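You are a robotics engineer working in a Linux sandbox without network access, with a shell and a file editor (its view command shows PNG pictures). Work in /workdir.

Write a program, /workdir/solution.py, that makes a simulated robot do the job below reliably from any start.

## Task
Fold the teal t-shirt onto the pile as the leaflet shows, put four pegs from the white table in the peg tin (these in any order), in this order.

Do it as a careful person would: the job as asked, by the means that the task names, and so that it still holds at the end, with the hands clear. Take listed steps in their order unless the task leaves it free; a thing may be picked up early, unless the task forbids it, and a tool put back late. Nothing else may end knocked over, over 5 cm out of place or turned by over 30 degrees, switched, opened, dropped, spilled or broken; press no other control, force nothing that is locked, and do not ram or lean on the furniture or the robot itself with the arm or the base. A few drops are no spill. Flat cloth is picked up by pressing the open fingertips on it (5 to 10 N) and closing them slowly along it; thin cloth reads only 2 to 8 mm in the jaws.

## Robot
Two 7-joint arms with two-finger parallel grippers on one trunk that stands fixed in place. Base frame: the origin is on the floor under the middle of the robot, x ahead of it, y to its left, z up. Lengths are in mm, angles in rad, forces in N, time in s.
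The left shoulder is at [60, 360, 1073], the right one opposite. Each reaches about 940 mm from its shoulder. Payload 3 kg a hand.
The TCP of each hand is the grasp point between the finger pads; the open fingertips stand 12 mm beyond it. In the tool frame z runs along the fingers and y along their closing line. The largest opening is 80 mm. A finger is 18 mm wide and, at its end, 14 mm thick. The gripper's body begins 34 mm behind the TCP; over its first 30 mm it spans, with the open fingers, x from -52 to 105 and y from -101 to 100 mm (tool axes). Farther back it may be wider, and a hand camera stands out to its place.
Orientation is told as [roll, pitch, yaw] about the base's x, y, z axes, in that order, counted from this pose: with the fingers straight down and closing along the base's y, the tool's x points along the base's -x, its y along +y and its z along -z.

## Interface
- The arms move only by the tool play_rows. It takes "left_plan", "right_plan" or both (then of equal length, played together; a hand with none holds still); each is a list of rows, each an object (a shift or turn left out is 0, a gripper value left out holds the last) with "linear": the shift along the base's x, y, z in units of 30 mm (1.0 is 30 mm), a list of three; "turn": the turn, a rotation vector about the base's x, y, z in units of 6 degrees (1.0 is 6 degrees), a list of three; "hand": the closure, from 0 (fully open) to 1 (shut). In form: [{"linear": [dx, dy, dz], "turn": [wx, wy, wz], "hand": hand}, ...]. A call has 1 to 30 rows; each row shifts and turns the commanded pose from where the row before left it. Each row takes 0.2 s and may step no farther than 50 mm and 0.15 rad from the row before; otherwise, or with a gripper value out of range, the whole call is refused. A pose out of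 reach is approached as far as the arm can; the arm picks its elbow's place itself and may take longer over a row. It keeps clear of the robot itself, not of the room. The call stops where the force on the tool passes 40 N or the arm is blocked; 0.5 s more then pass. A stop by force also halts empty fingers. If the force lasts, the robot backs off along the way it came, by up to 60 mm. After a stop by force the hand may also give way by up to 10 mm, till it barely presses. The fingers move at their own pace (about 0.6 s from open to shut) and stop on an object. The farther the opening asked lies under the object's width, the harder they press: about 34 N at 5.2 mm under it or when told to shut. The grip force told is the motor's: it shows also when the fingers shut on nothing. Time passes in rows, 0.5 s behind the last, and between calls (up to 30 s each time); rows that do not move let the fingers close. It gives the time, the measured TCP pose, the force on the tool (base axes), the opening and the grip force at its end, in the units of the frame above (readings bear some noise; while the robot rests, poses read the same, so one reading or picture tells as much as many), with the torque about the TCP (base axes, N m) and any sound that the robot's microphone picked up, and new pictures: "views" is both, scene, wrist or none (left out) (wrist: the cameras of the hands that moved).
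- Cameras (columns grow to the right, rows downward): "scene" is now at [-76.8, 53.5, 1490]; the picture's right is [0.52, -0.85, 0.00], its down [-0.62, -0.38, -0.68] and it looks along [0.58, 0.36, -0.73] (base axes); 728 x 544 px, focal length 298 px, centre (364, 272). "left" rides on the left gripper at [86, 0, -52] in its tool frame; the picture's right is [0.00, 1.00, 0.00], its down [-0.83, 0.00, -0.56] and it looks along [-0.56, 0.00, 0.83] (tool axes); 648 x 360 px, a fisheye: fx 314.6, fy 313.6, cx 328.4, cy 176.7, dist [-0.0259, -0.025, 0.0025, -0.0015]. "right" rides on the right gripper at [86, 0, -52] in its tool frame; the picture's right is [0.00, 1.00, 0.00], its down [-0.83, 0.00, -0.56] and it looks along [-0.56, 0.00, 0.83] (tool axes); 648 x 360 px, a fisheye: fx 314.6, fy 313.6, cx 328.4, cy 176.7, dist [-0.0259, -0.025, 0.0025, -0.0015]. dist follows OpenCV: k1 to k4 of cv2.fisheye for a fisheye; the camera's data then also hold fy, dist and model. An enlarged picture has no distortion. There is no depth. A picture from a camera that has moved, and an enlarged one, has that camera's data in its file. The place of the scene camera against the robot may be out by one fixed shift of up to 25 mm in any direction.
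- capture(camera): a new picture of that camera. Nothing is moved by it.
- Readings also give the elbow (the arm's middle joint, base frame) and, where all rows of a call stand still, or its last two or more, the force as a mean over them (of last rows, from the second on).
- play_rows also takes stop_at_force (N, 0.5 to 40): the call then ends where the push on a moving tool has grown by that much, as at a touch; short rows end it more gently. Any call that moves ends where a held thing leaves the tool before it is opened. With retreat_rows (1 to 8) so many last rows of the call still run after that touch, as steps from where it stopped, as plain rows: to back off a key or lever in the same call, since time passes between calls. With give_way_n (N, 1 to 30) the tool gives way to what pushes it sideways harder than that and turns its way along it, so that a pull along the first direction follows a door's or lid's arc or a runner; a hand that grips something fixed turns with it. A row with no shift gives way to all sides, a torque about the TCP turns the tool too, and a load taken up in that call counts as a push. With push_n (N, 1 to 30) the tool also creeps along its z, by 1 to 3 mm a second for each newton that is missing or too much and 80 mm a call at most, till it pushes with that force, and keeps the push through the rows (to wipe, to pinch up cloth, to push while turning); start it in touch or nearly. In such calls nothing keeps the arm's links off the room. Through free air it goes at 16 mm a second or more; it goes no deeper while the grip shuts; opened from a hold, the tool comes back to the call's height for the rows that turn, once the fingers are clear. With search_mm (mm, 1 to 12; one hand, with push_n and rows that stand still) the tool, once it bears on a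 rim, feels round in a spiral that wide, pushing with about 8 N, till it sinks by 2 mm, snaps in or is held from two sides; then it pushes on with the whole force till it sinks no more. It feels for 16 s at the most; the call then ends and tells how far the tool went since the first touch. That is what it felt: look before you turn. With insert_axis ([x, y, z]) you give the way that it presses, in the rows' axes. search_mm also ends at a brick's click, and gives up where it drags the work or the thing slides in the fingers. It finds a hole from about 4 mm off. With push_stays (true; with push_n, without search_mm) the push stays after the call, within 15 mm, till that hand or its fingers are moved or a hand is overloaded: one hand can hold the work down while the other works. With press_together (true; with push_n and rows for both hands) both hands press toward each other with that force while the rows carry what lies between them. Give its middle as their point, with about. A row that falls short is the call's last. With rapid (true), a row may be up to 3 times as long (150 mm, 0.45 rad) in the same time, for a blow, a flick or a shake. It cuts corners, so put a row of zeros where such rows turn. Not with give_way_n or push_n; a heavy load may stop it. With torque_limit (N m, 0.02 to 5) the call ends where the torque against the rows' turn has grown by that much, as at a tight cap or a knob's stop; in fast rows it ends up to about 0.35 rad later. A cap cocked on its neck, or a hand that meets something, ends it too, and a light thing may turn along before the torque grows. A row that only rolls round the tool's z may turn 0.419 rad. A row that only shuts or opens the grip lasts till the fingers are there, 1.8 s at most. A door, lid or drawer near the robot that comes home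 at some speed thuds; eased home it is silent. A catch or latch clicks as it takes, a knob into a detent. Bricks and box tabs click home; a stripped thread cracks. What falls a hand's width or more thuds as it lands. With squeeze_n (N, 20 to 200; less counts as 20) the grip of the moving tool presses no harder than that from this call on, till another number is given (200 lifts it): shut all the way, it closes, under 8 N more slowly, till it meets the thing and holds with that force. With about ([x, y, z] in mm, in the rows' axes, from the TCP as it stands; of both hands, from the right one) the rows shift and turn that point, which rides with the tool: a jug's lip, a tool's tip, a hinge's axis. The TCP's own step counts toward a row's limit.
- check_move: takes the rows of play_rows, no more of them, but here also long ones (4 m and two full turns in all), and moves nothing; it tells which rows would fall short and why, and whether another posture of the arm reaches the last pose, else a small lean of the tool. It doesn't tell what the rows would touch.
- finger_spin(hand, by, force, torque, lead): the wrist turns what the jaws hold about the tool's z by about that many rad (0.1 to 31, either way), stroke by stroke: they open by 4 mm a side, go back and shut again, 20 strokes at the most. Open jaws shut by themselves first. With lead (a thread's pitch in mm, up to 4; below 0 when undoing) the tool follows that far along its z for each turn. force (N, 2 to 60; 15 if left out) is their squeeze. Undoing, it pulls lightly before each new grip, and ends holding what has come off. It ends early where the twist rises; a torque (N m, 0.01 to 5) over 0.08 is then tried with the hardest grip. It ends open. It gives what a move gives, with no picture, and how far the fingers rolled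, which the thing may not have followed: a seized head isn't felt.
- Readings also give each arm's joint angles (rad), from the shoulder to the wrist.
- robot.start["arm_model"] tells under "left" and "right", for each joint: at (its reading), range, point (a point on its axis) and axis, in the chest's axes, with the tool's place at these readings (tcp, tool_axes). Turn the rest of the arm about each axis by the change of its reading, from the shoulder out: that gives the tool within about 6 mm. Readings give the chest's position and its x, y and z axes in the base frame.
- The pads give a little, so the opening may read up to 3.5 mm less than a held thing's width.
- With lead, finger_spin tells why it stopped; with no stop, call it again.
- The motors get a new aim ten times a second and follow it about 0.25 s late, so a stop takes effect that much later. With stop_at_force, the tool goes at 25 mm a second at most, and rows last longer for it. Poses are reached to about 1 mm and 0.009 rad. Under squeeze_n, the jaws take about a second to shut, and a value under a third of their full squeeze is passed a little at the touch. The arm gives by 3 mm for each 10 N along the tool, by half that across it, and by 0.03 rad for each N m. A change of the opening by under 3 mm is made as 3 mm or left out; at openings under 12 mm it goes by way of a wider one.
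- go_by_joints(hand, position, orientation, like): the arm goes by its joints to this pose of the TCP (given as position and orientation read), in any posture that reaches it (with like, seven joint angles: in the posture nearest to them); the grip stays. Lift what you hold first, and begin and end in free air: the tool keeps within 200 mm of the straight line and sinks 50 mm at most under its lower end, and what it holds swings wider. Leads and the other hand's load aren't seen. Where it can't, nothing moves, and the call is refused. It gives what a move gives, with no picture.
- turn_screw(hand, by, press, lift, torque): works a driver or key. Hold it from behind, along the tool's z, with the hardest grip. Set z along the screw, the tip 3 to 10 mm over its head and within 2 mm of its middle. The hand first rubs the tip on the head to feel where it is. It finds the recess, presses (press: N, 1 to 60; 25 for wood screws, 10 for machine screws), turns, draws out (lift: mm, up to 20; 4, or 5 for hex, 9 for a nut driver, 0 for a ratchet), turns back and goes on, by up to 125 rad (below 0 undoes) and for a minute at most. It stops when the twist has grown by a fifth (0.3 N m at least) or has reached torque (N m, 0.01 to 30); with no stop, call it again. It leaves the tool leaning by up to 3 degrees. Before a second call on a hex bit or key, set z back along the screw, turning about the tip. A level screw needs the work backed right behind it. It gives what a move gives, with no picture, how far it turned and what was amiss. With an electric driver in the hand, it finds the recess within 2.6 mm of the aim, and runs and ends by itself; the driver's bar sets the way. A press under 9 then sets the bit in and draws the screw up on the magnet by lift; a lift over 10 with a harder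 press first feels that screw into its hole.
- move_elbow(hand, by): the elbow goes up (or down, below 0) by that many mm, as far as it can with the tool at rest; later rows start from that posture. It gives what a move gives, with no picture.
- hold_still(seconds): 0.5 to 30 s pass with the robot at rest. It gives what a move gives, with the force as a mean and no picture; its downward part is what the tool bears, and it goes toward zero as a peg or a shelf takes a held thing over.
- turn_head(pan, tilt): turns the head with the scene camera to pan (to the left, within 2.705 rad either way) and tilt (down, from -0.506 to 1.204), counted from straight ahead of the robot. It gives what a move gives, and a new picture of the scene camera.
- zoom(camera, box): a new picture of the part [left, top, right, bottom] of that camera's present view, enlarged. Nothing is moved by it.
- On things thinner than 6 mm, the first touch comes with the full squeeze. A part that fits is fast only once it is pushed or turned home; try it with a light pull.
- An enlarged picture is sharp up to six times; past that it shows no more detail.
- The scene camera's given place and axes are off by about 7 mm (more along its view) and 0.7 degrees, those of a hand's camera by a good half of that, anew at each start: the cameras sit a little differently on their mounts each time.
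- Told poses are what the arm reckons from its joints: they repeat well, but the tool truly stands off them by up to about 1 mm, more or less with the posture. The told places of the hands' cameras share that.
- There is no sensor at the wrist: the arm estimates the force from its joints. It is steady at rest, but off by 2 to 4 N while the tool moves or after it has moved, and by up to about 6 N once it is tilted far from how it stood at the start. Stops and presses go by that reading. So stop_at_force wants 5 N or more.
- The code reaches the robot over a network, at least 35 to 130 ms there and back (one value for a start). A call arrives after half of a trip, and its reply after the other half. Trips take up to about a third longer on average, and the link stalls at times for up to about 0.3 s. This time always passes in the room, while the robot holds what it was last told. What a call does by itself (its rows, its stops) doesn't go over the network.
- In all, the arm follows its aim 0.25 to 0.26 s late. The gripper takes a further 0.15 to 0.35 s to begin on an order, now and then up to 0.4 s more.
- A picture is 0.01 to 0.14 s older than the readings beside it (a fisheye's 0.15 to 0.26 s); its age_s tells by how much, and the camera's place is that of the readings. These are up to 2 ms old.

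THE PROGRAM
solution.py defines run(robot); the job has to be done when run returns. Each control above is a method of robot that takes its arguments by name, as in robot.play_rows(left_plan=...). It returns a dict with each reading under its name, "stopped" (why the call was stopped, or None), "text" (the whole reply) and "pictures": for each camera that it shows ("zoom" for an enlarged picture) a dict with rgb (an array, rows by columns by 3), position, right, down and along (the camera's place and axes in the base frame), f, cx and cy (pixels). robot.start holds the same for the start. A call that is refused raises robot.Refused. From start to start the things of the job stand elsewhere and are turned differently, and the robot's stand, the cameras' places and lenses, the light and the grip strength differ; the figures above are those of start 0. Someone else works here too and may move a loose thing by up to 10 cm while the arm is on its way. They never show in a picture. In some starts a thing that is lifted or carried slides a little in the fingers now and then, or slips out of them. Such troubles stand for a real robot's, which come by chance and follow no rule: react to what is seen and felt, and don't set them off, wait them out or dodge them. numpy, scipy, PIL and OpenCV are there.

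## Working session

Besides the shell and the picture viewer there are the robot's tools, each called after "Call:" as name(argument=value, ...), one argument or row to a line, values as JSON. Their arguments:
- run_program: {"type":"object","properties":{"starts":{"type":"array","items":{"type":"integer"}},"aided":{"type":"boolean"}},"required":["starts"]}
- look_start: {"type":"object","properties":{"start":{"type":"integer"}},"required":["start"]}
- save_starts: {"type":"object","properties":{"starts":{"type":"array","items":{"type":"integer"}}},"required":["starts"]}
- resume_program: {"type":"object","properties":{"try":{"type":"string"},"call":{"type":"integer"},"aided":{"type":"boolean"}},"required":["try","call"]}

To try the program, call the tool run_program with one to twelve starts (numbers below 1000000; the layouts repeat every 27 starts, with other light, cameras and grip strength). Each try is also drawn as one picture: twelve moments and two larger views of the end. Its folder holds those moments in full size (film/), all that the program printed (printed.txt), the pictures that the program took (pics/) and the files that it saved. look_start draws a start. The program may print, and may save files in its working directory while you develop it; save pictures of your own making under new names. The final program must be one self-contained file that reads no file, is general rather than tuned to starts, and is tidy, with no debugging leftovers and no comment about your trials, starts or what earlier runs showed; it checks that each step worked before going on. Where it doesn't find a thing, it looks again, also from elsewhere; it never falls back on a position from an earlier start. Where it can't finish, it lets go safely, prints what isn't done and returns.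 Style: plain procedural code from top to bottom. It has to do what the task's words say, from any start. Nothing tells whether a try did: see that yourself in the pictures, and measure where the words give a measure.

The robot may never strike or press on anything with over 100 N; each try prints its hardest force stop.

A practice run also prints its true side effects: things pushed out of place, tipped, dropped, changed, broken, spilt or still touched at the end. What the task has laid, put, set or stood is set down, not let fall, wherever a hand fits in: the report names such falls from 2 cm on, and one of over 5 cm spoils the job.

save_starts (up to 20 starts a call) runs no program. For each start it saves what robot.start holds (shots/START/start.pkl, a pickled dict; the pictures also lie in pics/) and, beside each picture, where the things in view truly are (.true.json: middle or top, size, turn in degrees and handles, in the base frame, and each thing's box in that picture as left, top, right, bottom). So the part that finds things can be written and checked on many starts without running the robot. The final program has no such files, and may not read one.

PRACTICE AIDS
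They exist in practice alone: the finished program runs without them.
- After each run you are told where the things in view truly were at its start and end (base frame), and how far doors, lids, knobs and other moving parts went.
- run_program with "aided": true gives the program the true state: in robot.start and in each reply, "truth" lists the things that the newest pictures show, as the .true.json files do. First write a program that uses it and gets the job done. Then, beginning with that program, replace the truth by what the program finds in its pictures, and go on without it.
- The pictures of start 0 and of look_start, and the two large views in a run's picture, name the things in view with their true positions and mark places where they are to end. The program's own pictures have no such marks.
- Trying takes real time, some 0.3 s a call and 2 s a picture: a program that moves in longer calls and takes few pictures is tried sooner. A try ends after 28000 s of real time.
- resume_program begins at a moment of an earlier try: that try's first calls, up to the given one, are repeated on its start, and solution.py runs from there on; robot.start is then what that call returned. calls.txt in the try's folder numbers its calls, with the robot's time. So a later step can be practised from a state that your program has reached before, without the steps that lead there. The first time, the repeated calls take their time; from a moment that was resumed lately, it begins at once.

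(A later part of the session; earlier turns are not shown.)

```bash
cd /workdir; ls; ls src dev runs 2>/dev/null | head -150; wc -l src/*.py solution.py; cat /tmp/run_full.py
```

```text
__pycache__
dev
pics
runs
shots
solution.py
src
start0
dev:
cal_test.py
ed.py
emb.py
f.sh
layouts.py
lib.py
mk.sh
mont.py
names.py
notes.py
pile.py
pm.py
r.sh
src_033
src_035
src_037
src_039
sv.py
t_24.py
t_25.py
t_cal.py
t_cal2.py
t_cal3.py
t_col.py
t_crease.py
t_hem.py
t_hem2.py
t_pad.py
t_pile.py
t_sv.py
t_wp.py
view.py
x.sh
xlib.py
z.sh

runs:
003_start1
004_start19
005_start1
005_start13
005_start14
005_start16
005_start4
005_start7
006_start14
007_start14
007_start19
007_start7
008_start14
009_start14
010_start0
010_start10
010_start12
010_start13
010_start15
010_start2
010_start20
010_start24
010_start25
010_start6
010_start8
010_start9
011_start14
012_start14
013_start14
014_start14
015_start14
016_start14
017_start14
018_start14
019_start14
020_start14
021_start14
022_start14
023_start14
024_start14
025_start14
026_start14
027_start14
028_start14
029_start1
029_start11
029_start14
029_start16
029_start17
029_start3
029_start4
029_start5
029_start7
030_start18
030_start19
030_start21
030_start22
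030_start23
030_start26
031_start1
031_start10
031_start2
031_start24
031_start25
031_start6
031_start8
031_start9
032_start14
032_start17
032_start19
032_start2
032_start21
032_start24
032_start4
032_start7
033_start1
033_start10
033_start14
033_start16
033_start17
033_start18
033_start19
033_start2
033_start3
033_start4
033_start5
033_start7
034_start1
034_start10
034_start14
034_start16
034_start17
034_start18
034_start19
034_start2
034_start3
034_start4
034_start5
034_start7
035_start1
036_start1
036_start10
036_start11
036_start14
036_start16
036_start18
036_start19
036_start21
036_start3
036_start4
036_start5
036_start7
    44 src/00_head.py
   152 src/10_motion.py
    74 src/20_vision.py
   110 src/30_calibrate.py
   175 src/40_survey.py
   145 src/50_pegs.py
    85 src/60_pile.py
   101 src/70_shirt.py
   218 src/75_spread.py
   200 src/80_fold.py
   129 src/85_stack.py
    30 src/89_run.py
    63 src/99_dev.py
  1530 solution.py
  3056 total
def setup(robot):
    k=ident(robot)
    state['v']=dict(spreads=6,allowed=(np.inf,),land=48,last=53,brush=(36,33)[k%2]); log(k,state['v'])
def pegs_into_tin(): pass
```

```bash
cd /workdir/src; cat 00_head.py 10_motion.py 20_vision.py 30_calibrate.py
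```

```text
"""Fold the teal t-shirt onto the pile as the leaflet shows, then put the four pegs in the tin.

Lengths are in mm and angles in degrees. A hand's pose is [x, y, z, yaw, lean x, lean y, opening]:
the lean is the way the fingers point off the vertical, as long as the angle.
"""
import cv2
import numpy as np
from scipy import ndimage
from scipy.optimize import least_squares, minimize
from scipy.spatial.transform import Rotation

TABLE = 740.0
TIP = 12.0
HANDS = ("left", "right")
SIDE = {"left": 1, "right": -1}
SHOULDER = {"left": np.array([60.0, 360.0]), "right": np.array([60.0, -360.0])}
REST_JOINTS = [-0.6, -0.5, 0.0, 2.5, 0.0, 1.0, -0.6]
WRIST_CAMERA = np.array([-86.0, 0.0, 52.0])
CAMERA_HOUSING = np.array([-93.4, 0.0, 66.9])
PAD = np.array([0.0, 45.8, -4.3])

PILE = (205.0, 172.0, 8.0)
FULL_PILE = (212.0, 178.0, 66.0)
PILE_REACH = (114.0, 95.0)
PILE_TOP = TABLE + 42
TIN = (137.0, 117.0, 45.0)
PEG = (74.0, 13.0, 16.0)
PEG_CARRY = TABLE + 58

HEM_BITE = 4.0
PAIR_GAP = 140.0
SHIRT_HALF = np.array([(0, 0), (0, 160), (260, 160), (249, 200), (333, 249), (381, 175), (428, 66), (444, 50), (431, 0)], float)
SHIRT_SIDE = np.concatenate([np.linspace(a, b, 24, endpoint=False) for a, b in zip(SHIRT_HALF, SHIRT_HALF[1:])])
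SHIRT = np.r_[SHIRT_SIDE, SHIRT_SIDE[::-1] * [1, -1]]

MAP_STEP = 2.0
MAP = np.stack(np.meshgrid(np.arange(1200, 100, -MAP_STEP), np.arange(950, -950, -MAP_STEP), indexing="ij"), -1)

state = {}


class GiveUp(Exception):
    """A step that could not be done."""


# ---------------------------------------------------------------- geometry

def unit(v):
    return np.asarray(v, float) / (np.linalg.norm(v) + 1e-9)


def heading(degrees):
    return np.array([np.cos(np.radians(degrees)), np.sin(np.radians(degrees))])


def bearing(v):
    return float(np.degrees(np.arctan2(v[1], v[0])))


def wrap(degrees, period=360.0):
    return (degrees + period / 2) % period - period / 2


def leftward(v):
    return np.array([-v[1], v[0]])


def distance(a, b):
    return float(np.linalg.norm(np.asarray(a[:2]) - np.asarray(b[:2])))


# ---------------------------------------------------------------- moving the arms

def call(control, **arguments):
    """Use one control of the robot and keep its readings."""
    reply = getattr(state["robot"], control)(**arguments)
    state["readings"].update(reply)
    return reply


def reading(hand, name):
    return np.array(state["readings"][hand + "_" + name], float)


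def turn_of(pose):
    return Rotation.from_rotvec([pose[5], -pose[4], 0], degrees=True) * Rotation.from_euler("z", pose[3], degrees=True)


def pose_now(hand):
    """The measured pose, with the yaw counted within the wrist's range."""
    place = reading(hand, "position")
    turn = Rotation.from_euler("xyz", reading(hand, "orientation"))
    fingers = turn.apply([0, 0, -1])
    lean = unit(fingers[:2]) * np.degrees(np.arctan2(np.hypot(*fingers[:2]), -fingers[2]))
    yaw = bearing((turn_of([0, 0, 0, 0, *lean]).inv() * turn).apply([1, 0, 0]))
    middle = bearing(place[:2] - SHOULDER[hand]) - 45 * SIDE[hand]
    return np.array([*place, middle + wrap(yaw - middle), *lean, state["opening"][hand]])


def wrist_distance(hand, place, lean):
    """How far the wrist is from the shoulder with the fingers leaning outward by that angle."""
    cos, sin = heading(lean)
    return np.hypot(distance(place, SHOULDER[hand]) - 207 * sin - 88 * cos, place[2] + 207 * cos - 88 * sin - 1073)


def reaches(hand, xy, lean=0, z=TABLE + TIP):
    return wrist_distance(hand, [xy[0], xy[1], z], lean) < 708 and distance(xy, SHOULDER[hand]) > 270


def in_reach(hand, xy, nearest=330, farthest=785):
    """Which of these places on the table a hand gets to with ease."""
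    gap = np.linalg.norm(np.asarray(xy) - SHOULDER[hand], axis=-1)
    return (gap > nearest) & (gap < farthest)


def both_reach(xy, aside, lean=0):
    """Whether each hand reaches a place that far to its own side of this one."""
    return all(reaches(hand, [xy[0], xy[1] + aside * SIDE[hand]], lean) for hand in HANDS)


def easy_yaw(hand, xy, yaw, period=180.0, then=0.0):
    """The yaw, of those a period apart, that keeps the wrist in its range now and after a further turn."""
    middle = bearing(np.asarray(xy[:2]) - SHOULDER[hand]) - (25 if period < 360 else 45) * SIDE[hand] - then / 2
    return middle + wrap(yaw - middle, period)


def at(xy, z, yaw=np.nan, lean=(0.0, 0.0), opening=np.nan):
    """A waypoint; a yaw or opening that is left out stays as it is."""
    return np.array([xy[0], xy[1], z, yaw, lean[0], lean[1], opening], float)


def with_reach(hand, pose):
    """The pose, leaned outward as far as the distance asks, and kept within the wrist's ranges."""
    outward = unit(pose[:2] - SHOULDER[hand])
    lean = pose[4:6] @ outward
    needed = next((a for a in np.arange(lean, 45) if wrist_distance(hand, pose, a) < 706), max(lean, 45))
    needed = min(needed, 13 + 0.072 * (distance(pose, SHOULDER[hand]) - 300) + 0.08 * (pose[2] - 760))
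    middle = bearing(outward) - 45 * SIDE[hand]
    return np.r_[pose[:3], np.clip(pose[3], middle - 158, middle + 158), pose[4:6] + (needed - lean) * outward, pose[6]]


def move(ways, step=45.0, **options):
    """Take the hands through their waypoints together. Tells whether they got to the end."""
    paths = {}
    for hand, way in ways.items():
        paths[hand] = [pose_now(hand)]
        for pose in way:
            paths[hand].append(with_reach(hand, np.where(np.isnan(pose), paths[hand][-1], pose)))
    legs = [np.diff(path, axis=0) for path in paths.values()]
    counts = np.max([np.maximum(np.linalg.norm(d[:, :3], axis=1) / step, np.linalg.norm(d[:, 3:6], axis=1) / 8)
                     for d in legs], axis=0)
    counts = np.maximum(1, np.ceil(counts - 1e-6)).astype(int)
    plans = {}
    for hand, path in paths.items():
        poses = [path[0]]
        for a, b, count in zip(path, path[1:], counts):
            poses += [np.r_[a[:6] + (b - a)[:6] * (i + 1) / count, b[6]] for i in range(count)]
        plans[hand] = [{"linear": ((b - a)[:3] / 30).tolist(),
                        "turn": ((turn_of(b) * turn_of(a).inv()).as_rotvec(degrees=True) / 6).tolist(),
                        "hand": float(1 - b[6] / 80)} for a, b in zip(poses, poses[1:])]
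    for first in range(0, counts.sum(), 30):
        reply = call("play_rows", **{hand + "_plan": plan[first:first + 30] for hand, plan in plans.items()}, **options)
        for hand, plan in plans.items():
            state["opening"][hand] = 80 * (1 - plan[first:first + 30][-1]["hand"])
        if reply["stopped"] or any("out of reach" in key for key in reply):
            return False
    return True


def set_jaws(hands, opening, **options):
    call("play_rows", **{hand + "_plan": [{"hand": 1 - opening / 80}] for hand in hands}, **options)
    state["opening"].update({hand: opening for hand in hands})


def raised(hand, z):
    """The waypoint straight above the hand."""
    pose = pose_now(hand)
    pose[2] = max(pose[2], z)
    return pose


def rest_pose(hand):
    return at([390, 600 * SIDE[hand]], 1100, 0)


def park(*hands):
    """Lift the hands, swing them out of the scene camera's view, and set the elbows upright again."""
    hands = [hand for hand in hands if distance(pose_now(hand), rest_pose(hand)) > 5]
    if hands:
        move({hand: [raised(hand, 900), rest_pose(hand)] for hand in hands})
    for hand in hands:
        if np.abs(reading(hand, "joint angles") - REST_JOINTS).max() > 0.3:
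            try:
                call("go_by_joints", hand=hand, position=rest_pose(hand)[:3].tolist(), orientation=[0, 0, 0], like=REST_JOINTS)
            except state["robot"].Refused:
                call("move_elbow", hand=hand, by=200)

# ---------------------------------------------------------------- pictures

def corrected(picture):
    """A picture's camera place and axes, with the error found for its mount taken out."""
    error = state["mounts"][picture["camera"]]
    axes = np.array([picture["right"], picture["down"], picture["along"]]).T
    return picture["position"] + axes @ error[:3], axes @ Rotation.from_rotvec(error[3:] / 1000).as_matrix()


def project(picture, points):
    """The pixels at which a picture shows these points."""
    place, axes = corrected(picture)
    x, y, z = np.moveaxis((np.asarray(points, float) - place) @ axes, -1, 0)
    if picture.get("model") == "fisheye":
        radius = np.hypot(x, y) + 1e-9
        angle = np.arctan2(radius, z)
        scale = angle * np.polyval([*picture["dist"][::-1], 1], angle ** 2) / radius
    else:
        scale = 1 / np.maximum(z, 1.0)
    return np.stack([picture["cx"] + picture["f"] * scale * x,
                     picture["cy"] + picture.get("fy", picture["f"]) * scale * y], -1) - 0.5


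def photo(camera, box=None):
    """A new picture, or the enlarged part of one."""
    if box is None:
        picture = call("capture", camera=camera)["pictures"][camera]
    else:
        picture = call("zoom", camera=camera, box=[int(v) for v in box])["pictures"]["zoom"]
    return dict(picture, camera=camera)


def scene_photo(centre, half, z=TABLE):
    """The scene camera's enlarged picture of a square on the table."""
    corners = [[centre[0] + i * half, centre[1] + j * half, z] for i in (-1, 1) for j in (-1, 1)]
    pixels = project(state["overview"], corners)
    height, width = state["overview"]["rgb"].shape[:2]
    return photo("scene", [*np.maximum(pixels.min(0), 0), *np.minimum(pixels.max(0), [width, height])])


def viewpoint(xy, z, yaw):
    """The pose that puts a hand's camera at a place, with a view from straight below it on toward the yaw."""
    pose = at(xy, z, yaw, -12 * heading(yaw))
    pose[:3] -= turn_of(pose).apply(WRIST_CAMERA)
    return pose


def views_from_above():
    """Pictures of the table from the hands' cameras, for what the scene camera does not show."""
    pictures = []
    for y in (220, 560):
        move({hand: [raised(hand, 1100), viewpoint([edge_at(y * SIDE[hand]) + 60, y * SIDE[hand]], 1200, 0)] for hand in HANDS})
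        pictures += [photo(hand) for hand in HANDS]
    park(*HANDS)
    return pictures


def grid(centre, half, step):
    """The x and y of a square map seen from above, with the robot at the bottom."""
    offsets = np.arange(half, -half - step / 2, -step)
    return np.stack(np.meshgrid(centre[0] + offsets, centre[1] + offsets, indexing="ij"), -1)


def lifted(xy, z):
    xy = np.asarray(xy, float)
    return np.concatenate([xy, np.broadcast_to(z, xy.shape[:-1])[..., None]], -1)


def top_view(picture, xy, z):
    """The picture's colours at these places of a level plane; black where it does not show them."""
    pixels = project(picture, lifted(xy, z)).astype(np.float32)
    return cv2.remap(picture["rgb"], pixels[..., 0], pixels[..., 1], cv2.INTER_LINEAR)


# ---------------------------------------------------------------- finding how the cameras sit

def disc(radius):
    return cv2.getStructuringElement(cv2.MORPH_ELLIPSE, (2 * int(radius) + 1,) * 2)


def opened(mask, radius):
    return cv2.morphologyEx(mask.astype(np.uint8), cv2.MORPH_OPEN, disc(radius)) > 0


def closed(mask, radius):
    return cv2.morphologyEx(mask.astype(np.uint8), cv2.MORPH_CLOSE, disc(radius)) > 0


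def hull(cells, shape):
    """The mask of the convex hull round these rows and columns."""
    mask = np.zeros(shape, np.uint8)
    if len(cells):
        cv2.fillConvexPoly(mask, cv2.convexHull(cells[:, ::-1].astype(np.int32)), 1)
    return mask > 0


def largest(mask):
    return (blobs(mask) or [mask])[0]


def blobs(mask, least=1):
    """The connected parts of a mask, the largest first."""
    labels, count = ndimage.label(mask)
    sizes = np.bincount(labels.ravel(), minlength=count + 1)[1:]
    return [labels == i + 1 for i in np.argsort(-sizes) if sizes[i] >= least]


def black_part(picture, expected, across, half, thinnest, areas, share):
    """The pixel at the middle of a black part of the gripper, sought on a plane through where it should be."""
    points = expected + grid([0, 0], half, 0.4) @ across
    pixels = project(picture, points).astype(np.float32)
    view = cv2.remap(picture["rgb"], pixels[..., 0], pixels[..., 1], cv2.INTER_LINEAR, borderValue=(128, 128, 128))
    light = cv2.GaussianBlur(view.max(-1), (0, 0), 1)
    black = opened(light < (1 - share) * np.percentile(light, 3) + share * np.percentile(light, 65), thinnest / 0.8)
    middles = [points[part].mean(0) for part in blobs(black) if areas[0] < part.sum() * 0.16 < areas[1]]
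    return project(picture, min(middles, key=lambda p: np.linalg.norm(p - expected))) if middles else None


def sightings(picture, pose):
    """Where a picture shows a hand's camera housing, or in its own camera the two finger pads."""
    turn = turn_of(pose)
    if picture["camera"] == "scene":
        points = [pose[:3] + turn.apply(CAMERA_HOUSING)]
        axes = np.linalg.svd([points[0] - picture["position"]])[2][1:]
        pixels = [black_part(picture, points[0], axes, 60, 17, (550, 1500), 0.23)]
    else:
        points = [pose[:3] + turn.apply(PAD * [1, side, 1]) for side in (-1, 1)]
        pixels = [black_part(picture, point, turn.as_matrix().T[1:], 28, 8, (300, 440), 0.47) for point in points]
    return [(picture, point, pixel) for point, pixel in zip(points, pixels) if pixel is not None]


def fit_mount(camera, seen):
    """Fit a camera's mounting error to the sightings. Gives how many of them agree with it."""
    usual = np.array([15, 15, 15, 8, 8, 8] if camera == "scene" else [3, 3, 5, 4, 4, 4])

    def misses(error):
        state["mounts"][camera] = error
        return np.array([(project(picture, point) - pixel) * np.linalg.norm(point - picture["position"]) / picture["f"]
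                         for picture, point, pixel in seen]).reshape(-1, 2)

    error = np.zeros(6)
    for spread in (20, 5, 2, 1):
        weights = 2 / np.hypot(1, np.linalg.norm(misses(error), axis=1, keepdims=True) / spread) ** 2
        error = least_squares(lambda e: np.r_[(misses(e) * weights).ravel(), e / usual], error).x
    return int(np.sum(np.linalg.norm(misses(error), axis=1) < 2))


def learn_white(picture):
    """Keep the colour in which a camera sees the white table."""
    place, axes = corrected(picture)
    view = top_view(picture, grid(place[:2] + axes[:2, 2] * (place[2] - TABLE) / -axes[2, 2], 200, 4), TABLE)
    pixels = view.reshape(-1, 3) + 1.0
    pixels = pixels[(pixels.min(1) > 0.65 * pixels.max(1)) & (pixels.max(1) > 50)]
    if len(pixels) < 100:
        raise GiveUp("the white table is not in view")
    state["white"][picture["camera"]] = np.median(pixels[pixels.sum(1) >= np.median(pixels.sum(1))], axis=0)


def calibrate():
    """Show both hands to the cameras in a few places, and so find the cameras' mounting errors."""
    move({hand: [raised(hand, 1100), rest_pose(hand)] for hand in HANDS})
    state["overview"] = dict(call("turn_head", pan=0.0, tilt=0.78)["pictures"]["scene"], camera="scene")
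    learn_white(state["overview"])
    eye = state["overview"]["position"]
    seen = {camera: [] for camera in state["mounts"]}
    for x, y, z in ((480, 330, 880), (590, 160, 880), (440, 140, 1020), (430, 140, 880)):
        ways = {}
        for hand in HANDS:
            sight = np.array([x, y * SIDE[hand], z]) - eye
            lean = np.degrees(np.arctan2(-sight[2], np.hypot(*sight[:2]))) - 12
            ways[hand] = [at([x, y * SIDE[hand]], z, bearing(sight), -lean * unit(sight[:2]), 80)]
        move(ways)
        for hand in HANDS:
            pose, own = pose_now(hand), photo(hand)
            housing = pose[:3] + turn_of(pose).apply(CAMERA_HOUSING)
            seen["scene"] += sightings(scene_photo(housing, 90, housing[2]), pose)
            seen[hand] += sightings(own, pose)
            if x > 550:
                learn_white(own)
    park(*HANDS)
    if min(fit_mount(camera, seen[camera]) for camera in seen) < 3:
        raise GiveUp("the cameras do not show the hands clearly")
```

```bash
cd /workdir/src; cat 40_survey.py 50_pegs.py 60_pile.py
```

```text
# ---------------------------------------------------------------- finding the things on the table

def colours(picture, xy, z):
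    """Masks of the job's colours at these places of a level plane."""
    view = top_view(picture, xy, z)
    balanced = cv2.GaussianBlur((view + 2.0) / state["white"][picture["camera"]], (0, 0), 0.7)
    hue, strength, light = cv2.split(cv2.cvtColor(balanced.astype(np.float32), cv2.COLOR_RGB2HSV))
    shown = ndimage.binary_erosion(view.any(-1), iterations=2, border_value=1)
    return {"shown": shown,
            "light": light,
            "white": shown & (strength < 0.1) & (light > 0.4),
            "teal": shown & (strength > 0.33) & (hue > 160) & (hue < 205),
            "yellow": shown & (strength > 0.4) & (hue >= 40.5) & (hue < 65),
            "brown": shown & (strength > 0.4) & (hue >= 20) & (hue < 40.5),
            "red": shown & (strength > 0.55) & (np.abs(wrap(hue)) < 16),
            "cream": shown & (strength > 0.1) & (strength < 0.4) & (hue > 15) & (hue < 70) & (light > 0.6)}


def fit_box(picture, points, z, size):
    """Middle, direction and misfit of the box of that size whose outline, seen at mid height z, these points fill."""
    place = corrected(picture)[0]
    slant = (points.mean(0) - place[:2]) * size[2] / (place[2] - z)
    angles = np.arange(0, 360, 5.0)
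    normals = heading(angles).T
    extent = (points @ normals.T).max(0) - np.abs(normals @ slant) / 2
    fits = []
    for angle in np.arange(-90, 90, 1.0):
        rest = extent - np.array(size[:2]) @ np.abs(heading(angles - angle)) / 2
        middle = rest @ normals / 36
        fits.append((np.sqrt(np.mean((rest - normals @ middle) ** 2)), angle, middle))
    misfit, angle, middle = min(fits, key=lambda fit: fit[0])
    return {"middle": middle, "angle": angle, "misfit": misfit}


def within(xy, box, size, margin=0.0):
    """Which of these places lie on a box's footprint."""
    along = heading(box["angle"])
    offset = np.asarray(xy) - box["middle"]
    return (np.abs(offset @ along) < size[0] / 2 + margin) & (np.abs(offset @ leftward(along)) < size[1] / 2 + margin)


def on_table(xy, margin=0.0):
    """Which of these places lie behind the table's near edge."""
    return (np.asarray(xy) - state["edge"]) @ state["inward"] > margin


def edge_at(y):
    return state["edge"][0] - (y - state["edge"][1]) * state["inward"][1] / state["inward"][0]


def find_edge(xy, seen):
    """The table's near edge, from where the white top begins straight ahead of the robot."""
    top = blobs(opened(closed(seen["white"], 2), 12))[0]
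    columns = np.flatnonzero((np.abs(xy[0, :, 1]) < 250) & top.any(0))
    nearest = np.where(top, xy[..., 0], np.inf).min(0)[columns]
    y, gap = xy[0, columns, 1], len(columns) // 2
    slope = np.median((nearest[gap:] - nearest[:-gap]) / (y[gap:] - y[:-gap]))
    state["edge"] = np.array([np.median(nearest - slope * y) + 15, 0.0])
    state["inward"] = unit([1, -slope])
    along = leftward(state["inward"])
    line = state["edge"] + np.arange(-900, 900, 5.0)[:, None] * along
    rim = blobs(ndimage.binary_closing(on_map(top, line + 10 * state["inward"]), iterations=8))[0]
    ends = line[rim & ndimage.binary_opening(~on_map(top, line - 40 * state["inward"]), iterations=4)][[0, -1]]
    state["ends"] = [end @ along if on_map(seen["shown"], end + side * 90 * along) else side * 900 for end, side in zip(ends, (-1, 1))]


def find_leaflet(xy, seen):
    """The part of the map that the leaflet covers, told by its print."""
    coloured = ndimage.binary_dilation(seen["teal"] | seen["yellow"] | seen["brown"] | seen["red"], iterations=8)
    strokes = seen["light"] < 0.85 * cv2.morphologyEx(seen["light"], cv2.MORPH_CLOSE, disc(3))
    paper = ndimage.uniform_filter(seen["white"] * 1.0, 15) > 0.3
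    parts = blobs(closed(strokes & paper & ~coloured & seen["shown"] & on_table(xy, 200), 14), 1500)
    if not parts:
        raise GiveUp("the leaflet is not in view")
    front = xy[parts[0]]
    eye = state["overview"]["position"][:2]
    mask = hull((xy[0, 0] - np.r_[front, eye + 3 * (front - eye)]) / MAP_STEP, xy.shape[:2])
    state["leaflet"] = gap_to(mask) < 25
    state["leaflet_gap"] = gap_to(state["leaflet"])


def on_map(mask, xy):
    """A mask of the table's map, read at other places."""
    index = np.round((MAP[0, 0] - np.asarray(xy)) / MAP_STEP).astype(int)
    return mask[np.clip(index[..., 0], 0, mask.shape[0] - 1), np.clip(index[..., 1], 0, mask.shape[1] - 1)]


def gap_to(mask):
    """How far each place of the table's map is from a mask."""
    return cv2.distanceTransform((~mask).astype(np.uint8), cv2.DIST_L2, 5).clip(0, 1000) * MAP_STEP


def usable(xy):
    """Which of these places lie on the table and in front of the leaflet."""
    along = np.asarray(xy) @ leftward(state["inward"])
    return on_table(xy) & (along > state["ends"][0] - 60) & (along < state["ends"][1] + 60) & ~on_map(state["leaflet"], xy)


def find_pile(picture, near):
    xy = grid(near, 260, 1.5)
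    seen = colours(picture, xy, PILE_TOP - 13)
    parts = blobs(opened(seen["yellow"] & usable(xy), 4), 8000)
    pile = fit_box(picture, xy[parts[0]], PILE_TOP - 13, PILE) if parts else None
    if pile is None or pile["misfit"] > 15:
        return None
    flower = ndimage.binary_fill_holes(parts[0]) & ~parts[0]
    if flower.any() and (xy[flower].mean(0) - pile["middle"]) @ heading(pile["angle"]) > 0:
        pile["angle"] = wrap(pile["angle"] + 180)
    return pile


def find_tin(picture, near):
    xy = grid(near, 220, 1.5)
    seen = colours(picture, xy, TABLE + TIN[2] / 2)
    red = seen["red"] & usable(xy) & ~ndimage.binary_dilation(opened(seen["yellow"], 5), iterations=30)
    parts = blobs(closed(red, 4), 3500)
    tin = fit_box(picture, xy[parts[0]], TABLE + TIN[2] / 2, TIN) if parts else None
    return tin if tin and tin["misfit"] < 12 else None


def find_pegs(picture, xy, step):
    """The pegs that lie on the table in a picture; one that the shirt touches or hides is not free."""
    seen = colours(picture, xy, TABLE + PEG[2] / 2)
    others = opened(seen["yellow"], 6 / step) | opened(seen["red"], 4 / step)
    others = ndimage.binary_fill_holes(closed(others, 25 / step) | seen["teal"])
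    brown = seen["brown"] & usable(xy) & (cv2.dilate((others & ~seen["teal"]).astype(np.uint8), disc(5 / step)) == 0)
    gap = ndimage.distance_transform_edt(~opened(seen["teal"], 3 / step)) * step
    pegs = []
    for part in blobs(closed(opened(brown, 1.6 / step), 4 / step), 250 / step ** 2):
        peg = fit_box(picture, xy[part], TABLE + PEG[2] / 2, PEG)
        jaws = within(xy, peg, (24, 56))
        peg["free"] = peg["misfit"] < 8.5 and not np.any(gap[jaws | part] < 2)
        pegs.append(peg)
    return pegs


def survey(hands=HANDS):
    """Look over the whole table with the scene camera: its map, the pegs on it, and the room between things."""
    park(*hands)
    tiles = [scene_photo([680, y], 340) for y in (480, -480, 0)]
    seen = colours(state["overview"], MAP, TABLE)
    for tile in tiles:
        part = colours(tile, MAP, TABLE)
        seen = {name: np.where(part["shown"], part[name], seen[name]) for name in seen}
    if "edge" not in state:
        find_edge(MAP, seen)
        find_leaflet(MAP, seen)
    pegs = []
    for tile, low, high in zip(tiles, (240, -1000, -240), (1000, -240, 240)):
        pegs += [peg for peg in find_pegs(tile, MAP, MAP_STEP) if low - 5 < peg["middle"][1] < high + 5
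                 and all(distance(peg["middle"], other["middle"]) > 15 for other in pegs)]
    things = opened(seen["teal"] | seen["yellow"] | seen["brown"] | seen["red"], 1) & usable(MAP)
    along = MAP @ leftward(state["inward"])
    clear = usable(MAP) & ~on_table(MAP, 600) & (along > state["ends"][0]) & (along < state["ends"][1])
    state["room"] = gap_to(~clear | ndimage.binary_fill_holes(things))
    state["heights"] = np.select([gap_to(opened(seen["teal"], 3) & usable(MAP)) < 100,
                                  gap_to(opened(seen["red"] | seen["yellow"], 3) & usable(MAP)) < 60],
                                 [TABLE + 120, TABLE + 72], PEG_CARRY)
    return seen, pegs


def locate(name, colour, finder, seen):
    """Find the pile or the tin: roughly in the table's map and then in an enlarged picture, or else from above."""
    for part in blobs(opened(seen[colour], 4) & usable(MAP), 800)[:3]:
        near = MAP[part].mean(0)
        found = finder(scene_photo(near, 210), near)
        if found:
            return found
    for picture in views_from_above():
        for part in blobs(opened(colours(picture, MAP, TABLE)[colour], 4) & usable(MAP), 800)[:3]:
            found = finder(picture, MAP[part].mean(0))
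            if found:
                return found
    raise GiveUp("the %s is not in view" % name)

# ---------------------------------------------------------------- pegs

def holds_peg(hand):
    return 5 < reading(hand, "opening") < 26


def pick_peg(hand, peg, lean=0.0):
    """Take a peg across its middle, with the fingers leaning along it by that angle."""
    for _ in range(3):
        yaw = easy_yaw(hand, peg["middle"], peg["angle"])
        move({hand: [raised(hand, 880), at(peg["middle"], 880, yaw, opening=80)]})
        close = find_pegs(photo(hand), grid(peg["middle"], 150, 1.0), 1.0)
        close = [other for other in close if other["free"]]
        if not close:
            state["passed_over"].append(peg["middle"])
            return False
        expected, peg = peg, min(close, key=lambda other: distance(other["middle"], peg["middle"]))
        if distance(peg["middle"], expected["middle"]) < 15:
            break
    yaw = easy_yaw(hand, peg["middle"], peg["angle"])
    leaning = lean * heading(yaw)
    move({hand: [at(peg["middle"], TABLE + 50, yaw, leaning, 40)]})
    if move({hand: [at(peg["middle"], TABLE + 16, yaw, leaning)]}, stop_at_force=15):
        set_jaws([hand], 0, squeeze_n=40)
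    move({hand: [raised(hand, PEG_CARRY)]}, step=25)
    if not holds_peg(hand):
        set_jaws([hand], 60)
    return holds_peg(hand)


def worth_a_try(peg):
    """Whether the hand's camera has not already looked twice in vain for this peg."""
    return sum(distance(peg["middle"], place) < 20 for place in state["passed_over"]) < 2


def carry_peg(hand, pose):
    """Carry the peg to above its place, as low as the things on the way allow."""
    start = pose_now(hand)
    way = start[:2] + np.linspace(0, 1, 40)[:, None] * (pose[:2] - start[:2])
    height = on_map(state["heights"], way).max()
    move({hand: [raised(hand, height), np.r_[pose[:2], max(height, pose[2]), pose[3:]], pose]}, step=35)
    return holds_peg(hand)


def set_peg_down(hand, floor, highest):
    """Lower the peg till it rests, and let go unless it rests too high."""
    pose = pose_now(hand)
    move({hand: [np.r_[pose[:2], floor + 16, pose[3:]]]}, stop_at_force=7)
    rests = reading(hand, "position")[2] < highest
    if rests:
        set_jaws([hand], 30)
    move({hand: [raised(hand, 830)]}, step=20)
    return rests


def shift_peg(hand, peg, spot):
    """Lay a peg on another spot of the table."""
    if pick_peg(hand, peg) and carry_peg(hand, at(spot, PEG_CARRY, easy_yaw(hand, spot, bearing(spot - SHOULDER[hand])))):
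        set_peg_down(hand, TABLE, np.inf)


def peg_into_tin(peg, count):
    """Lay a peg in the tin; the pegs go side by side in two layers."""
    def place():
        outward = unit(state["tin"]["middle"] - SHOULDER["left"])
        spot = state["tin"]["middle"] - 6 * outward + (13 if count % 2 else -13) * leftward(outward)
        pose = with_reach("left", at(spot, TABLE + 30, bearing(outward)))
        pose[2] = TABLE + 70
        return pose

    if not pick_peg("left", peg, min(22, np.linalg.norm(place()[4:6]))):
        return False
    for attempt in range(3):
        if not carry_peg("left", place()):
            return False
        if set_peg_down("left", TABLE + 4, TABLE + 52 + 20 * attempt):
            return True
        state["tin"] = locate("tin", "red", find_tin, survey()[0])
    return False


def free_spot(allowed, near):
    """The allowed spot with room for a peg and the fingers that is nearest to a place."""
    for room in (75, 60, 48):
        spots = MAP[allowed & (state["room"] > room)]
        if len(spots):
            return spots[np.argmin(np.linalg.norm(spots - near, axis=1))]
    return None


def hand_over_spot(peg):
    return free_spot(in_reach("left", MAP) & in_reach("right", MAP), peg["middle"])


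def clear_pegs(area, hands=HANDS):
    """Move the pegs that can be taken out of an area of the map, to the tin's side where they can get there."""
    state["passed_over"] = []
    for _ in range(12):
        pegs = [peg for peg in survey(hands)[1] if peg["free"] and worth_a_try(peg) and on_map(area, peg["middle"])
                and any(reaches(hand, peg["middle"], 10) for hand in hands)]
        if not pegs:
            return
        peg = max(pegs, key=lambda other: other["middle"][1])
        spots = {hand: free_spot(in_reach(hand, MAP) & ~area, [500, 450 * SIDE[hand]]) for hand in hands}
        hand = next((hand for hand in hands if spots[hand] is not None), None)
        if hand is None:
            return
        if not reaches(hand, peg["middle"], 10):
            hand = HANDS[hand == "left"]
            spots[hand] = hand_over_spot(peg)
        if spots[hand] is None:
            return
        shift_peg(hand, peg, spots[hand])


def loose_pegs(expected):
    """The pegs on the table; if some are expected and the scene camera shows none, they are sought from above."""
    seen, pegs = survey()
    state["tin"] = locate("tin", "red", find_tin, seen)

    def whole(found):
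        return [peg for peg in found if peg["misfit"] < 12 and worth_a_try(peg) and not within(peg["middle"], state["tin"], TIN)]

    if expected and not whole(pegs):
        pegs = [peg for picture in views_from_above() for peg in find_pegs(picture, MAP, MAP_STEP) if peg["free"]]
    return whole(pegs)


def pegs_into_tin():
    """Put the pegs in the tin; those on the far side of the table are first laid within the left hand's reach."""
    count, state["passed_over"] = 0, []
    for _ in range(20):
        pegs = loose_pegs(count < 4)
        if not pegs:
            break
        peg = max(pegs, key=lambda other: other["middle"][1])
        if reaches("left", peg["middle"], 15):
            count += peg_into_tin(peg, count)
        elif reaches("right", peg["middle"], 25) and hand_over_spot(peg) is not None:
            shift_peg("right", peg, hand_over_spot(peg))
        else:
            break
    if count < 4 or pegs:
        raise GiveUp("%d were laid in it and %d are seen on the table" % (count, len(pegs)))

# ---------------------------------------------------------------- sliding the pile

def pusher(middle, direction, back, yaw):
    """The right hand's pose against a side of the pile, as low as its body lets it go over the pile's edge."""
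    lean = 20 * state["loaded"] * heading(direction)
    pose = with_reach("right", at(middle - back * heading(direction), TABLE + 17 + 3 * state["loaded"], yaw, lean, 80))
    cos, sin = heading(max(0.0, -pose[4:6] @ heading(direction)))
    pose[2] = max(pose[2], PILE_TOP + 3 - 34 * cos + 52 * sin)
    return pose


def push_pile(side, goal, goal_angle):
    """Push a side of the pile with both open fingers; side is the push's direction, counted from the collar's."""
    middle, direction = state["pile"]["middle"], state["pile"]["angle"] + side
    slant = np.clip(wrap(bearing(goal - middle) - direction), -14, 14)
    shift = (goal - middle) @ heading(direction) / heading(slant)[0] * heading(direction + slant)
    turn = np.clip(wrap(goal_angle - state["pile"]["angle"]), *np.linalg.norm(shift) / np.array([-9, 9]))
    back, gap = PILE_REACH[side % 180 // 90] + 7 + 5 * state["loaded"], 20 + 10 * state["loaded"]
    leans = state["loaded"] or not reaches("right", middle - (back + gap) * heading(direction))
    yaw = easy_yaw("right", middle, direction, 360 if leans else 180, turn)
    start = pusher(middle, direction, back + gap, yaw)
    move({"right": [raised("right", 900), at(start, 900, yaw, opening=80), np.r_[start[:2], TABLE + 80, start[3:]]]})
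    if move({"right": [start]}, stop_at_force=12):
        move({"right": [pusher(middle + share * shift, direction + share * turn, back, yaw + share * turn)
                        for share in np.linspace(0, 1, 6)]}, step=10)
    last = pose_now("right")
    last[:3] += [*-gap * heading(direction + turn), 10]
    move({"right": [last, np.r_[last[:2], TABLE + 90, last[3:]], at(last, 900)]}, step=30)
    park("right")


def find_full_pile():
    """Find the pile with the teal shirt on it, near where it was."""
    pile = state["pile"]
    picture, xy = scene_photo(pile["middle"], 360, PILE_TOP), grid(pile["middle"], 420, 2.0)
    seen = colours(picture, xy, TABLE + FULL_PILE[2] / 2)
    parts = blobs(closed(opened((seen["teal"] | seen["yellow"] | seen["red"]) & ~on_map(state["leaflet"], xy), 1), 2), 5000)
    if not parts:
        raise GiveUp("the pile is not in view")
    found = fit_box(picture, xy[max(parts, key=lambda part: np.sum(part & seen["teal"]))], TABLE + FULL_PILE[2] / 2, FULL_PILE)
    return dict(found, angle=pile["angle"] + wrap(found["angle"] - pile["angle"], 90))


def look_at_pile():
    near = state["pile"]["middle"]
    found = find_full_pile() if state["loaded"] else find_pile(scene_photo(near, 330), near)
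    state["pile"] = found or locate("pile", "yellow", find_pile, survey()[0])


def slide_pile(goal, goal_angle, tolerance):
    """Bring the pile to a place by pushes on its sides, looking after each. Gives how far from it it ends."""
    look_at_pile()
    for _ in range(7):
        pile = state["pile"]
        if distance(pile["middle"], goal) < tolerance:
            break
        lengths = {side: (goal - pile["middle"]) @ heading(pile["angle"] + side) for side in (180, 270, 90, 0)}
        side = next(side for side in lengths if lengths[side] > max(0.6 * tolerance, 0.27 * max(lengths.values())))
        push_pile(side, goal, goal_angle)
        look_at_pile()
        log('PILE', side, state['pile']['middle'], state['pile']['angle'], [(t['centre'], t['yaw']) for n in ('yellow', 'red') for t in truth('folded %s t-shirt' % n)])
    return distance(state["pile"]["middle"], goal)


def dock_for(packet):
    """The nearest place and angle for the pile at which both hands reach over it, beside the folded shirt,
    and how far to the left the shirt has to go for that."""
    pile = state["pile"]
    places = sorted(grid([620, -260], 260, 10).reshape(-1, 2), key=lambda xy: distance(xy, pile["middle"]))
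    for aside in range(0, 280, 30):
        for place in places:
            angle = np.clip(5, pile["angle"], pile["angle"] + distance(place, pile["middle"]) / 13)
            axes = np.array([heading(angle), heading(angle + 90)])
            corners = place + np.array([(1, 1), (1, -1), (-1, 1), (-1, -1)]) * PILE_REACH @ axes
            if (distance(place + [145, PAIR_GAP / 2] @ axes, SHOULDER["left"]) < 872
                    and corners[:, 1].max() < packet[1] + aside - 185 and usable(corners).all()):
                return place, angle, aside
    raise GiveUp("there is no place for the pile within reach of both hands")


def pile_area():
    """The part of the map over which the pile and the hand that pushes it may pass."""
    ends = np.array([state["home"]["middle"], dock_for(state["hem"])[0]])
    return np.all((MAP > ends.min(0) - 190) & (MAP < ends.max(0) + 190), -1)
```

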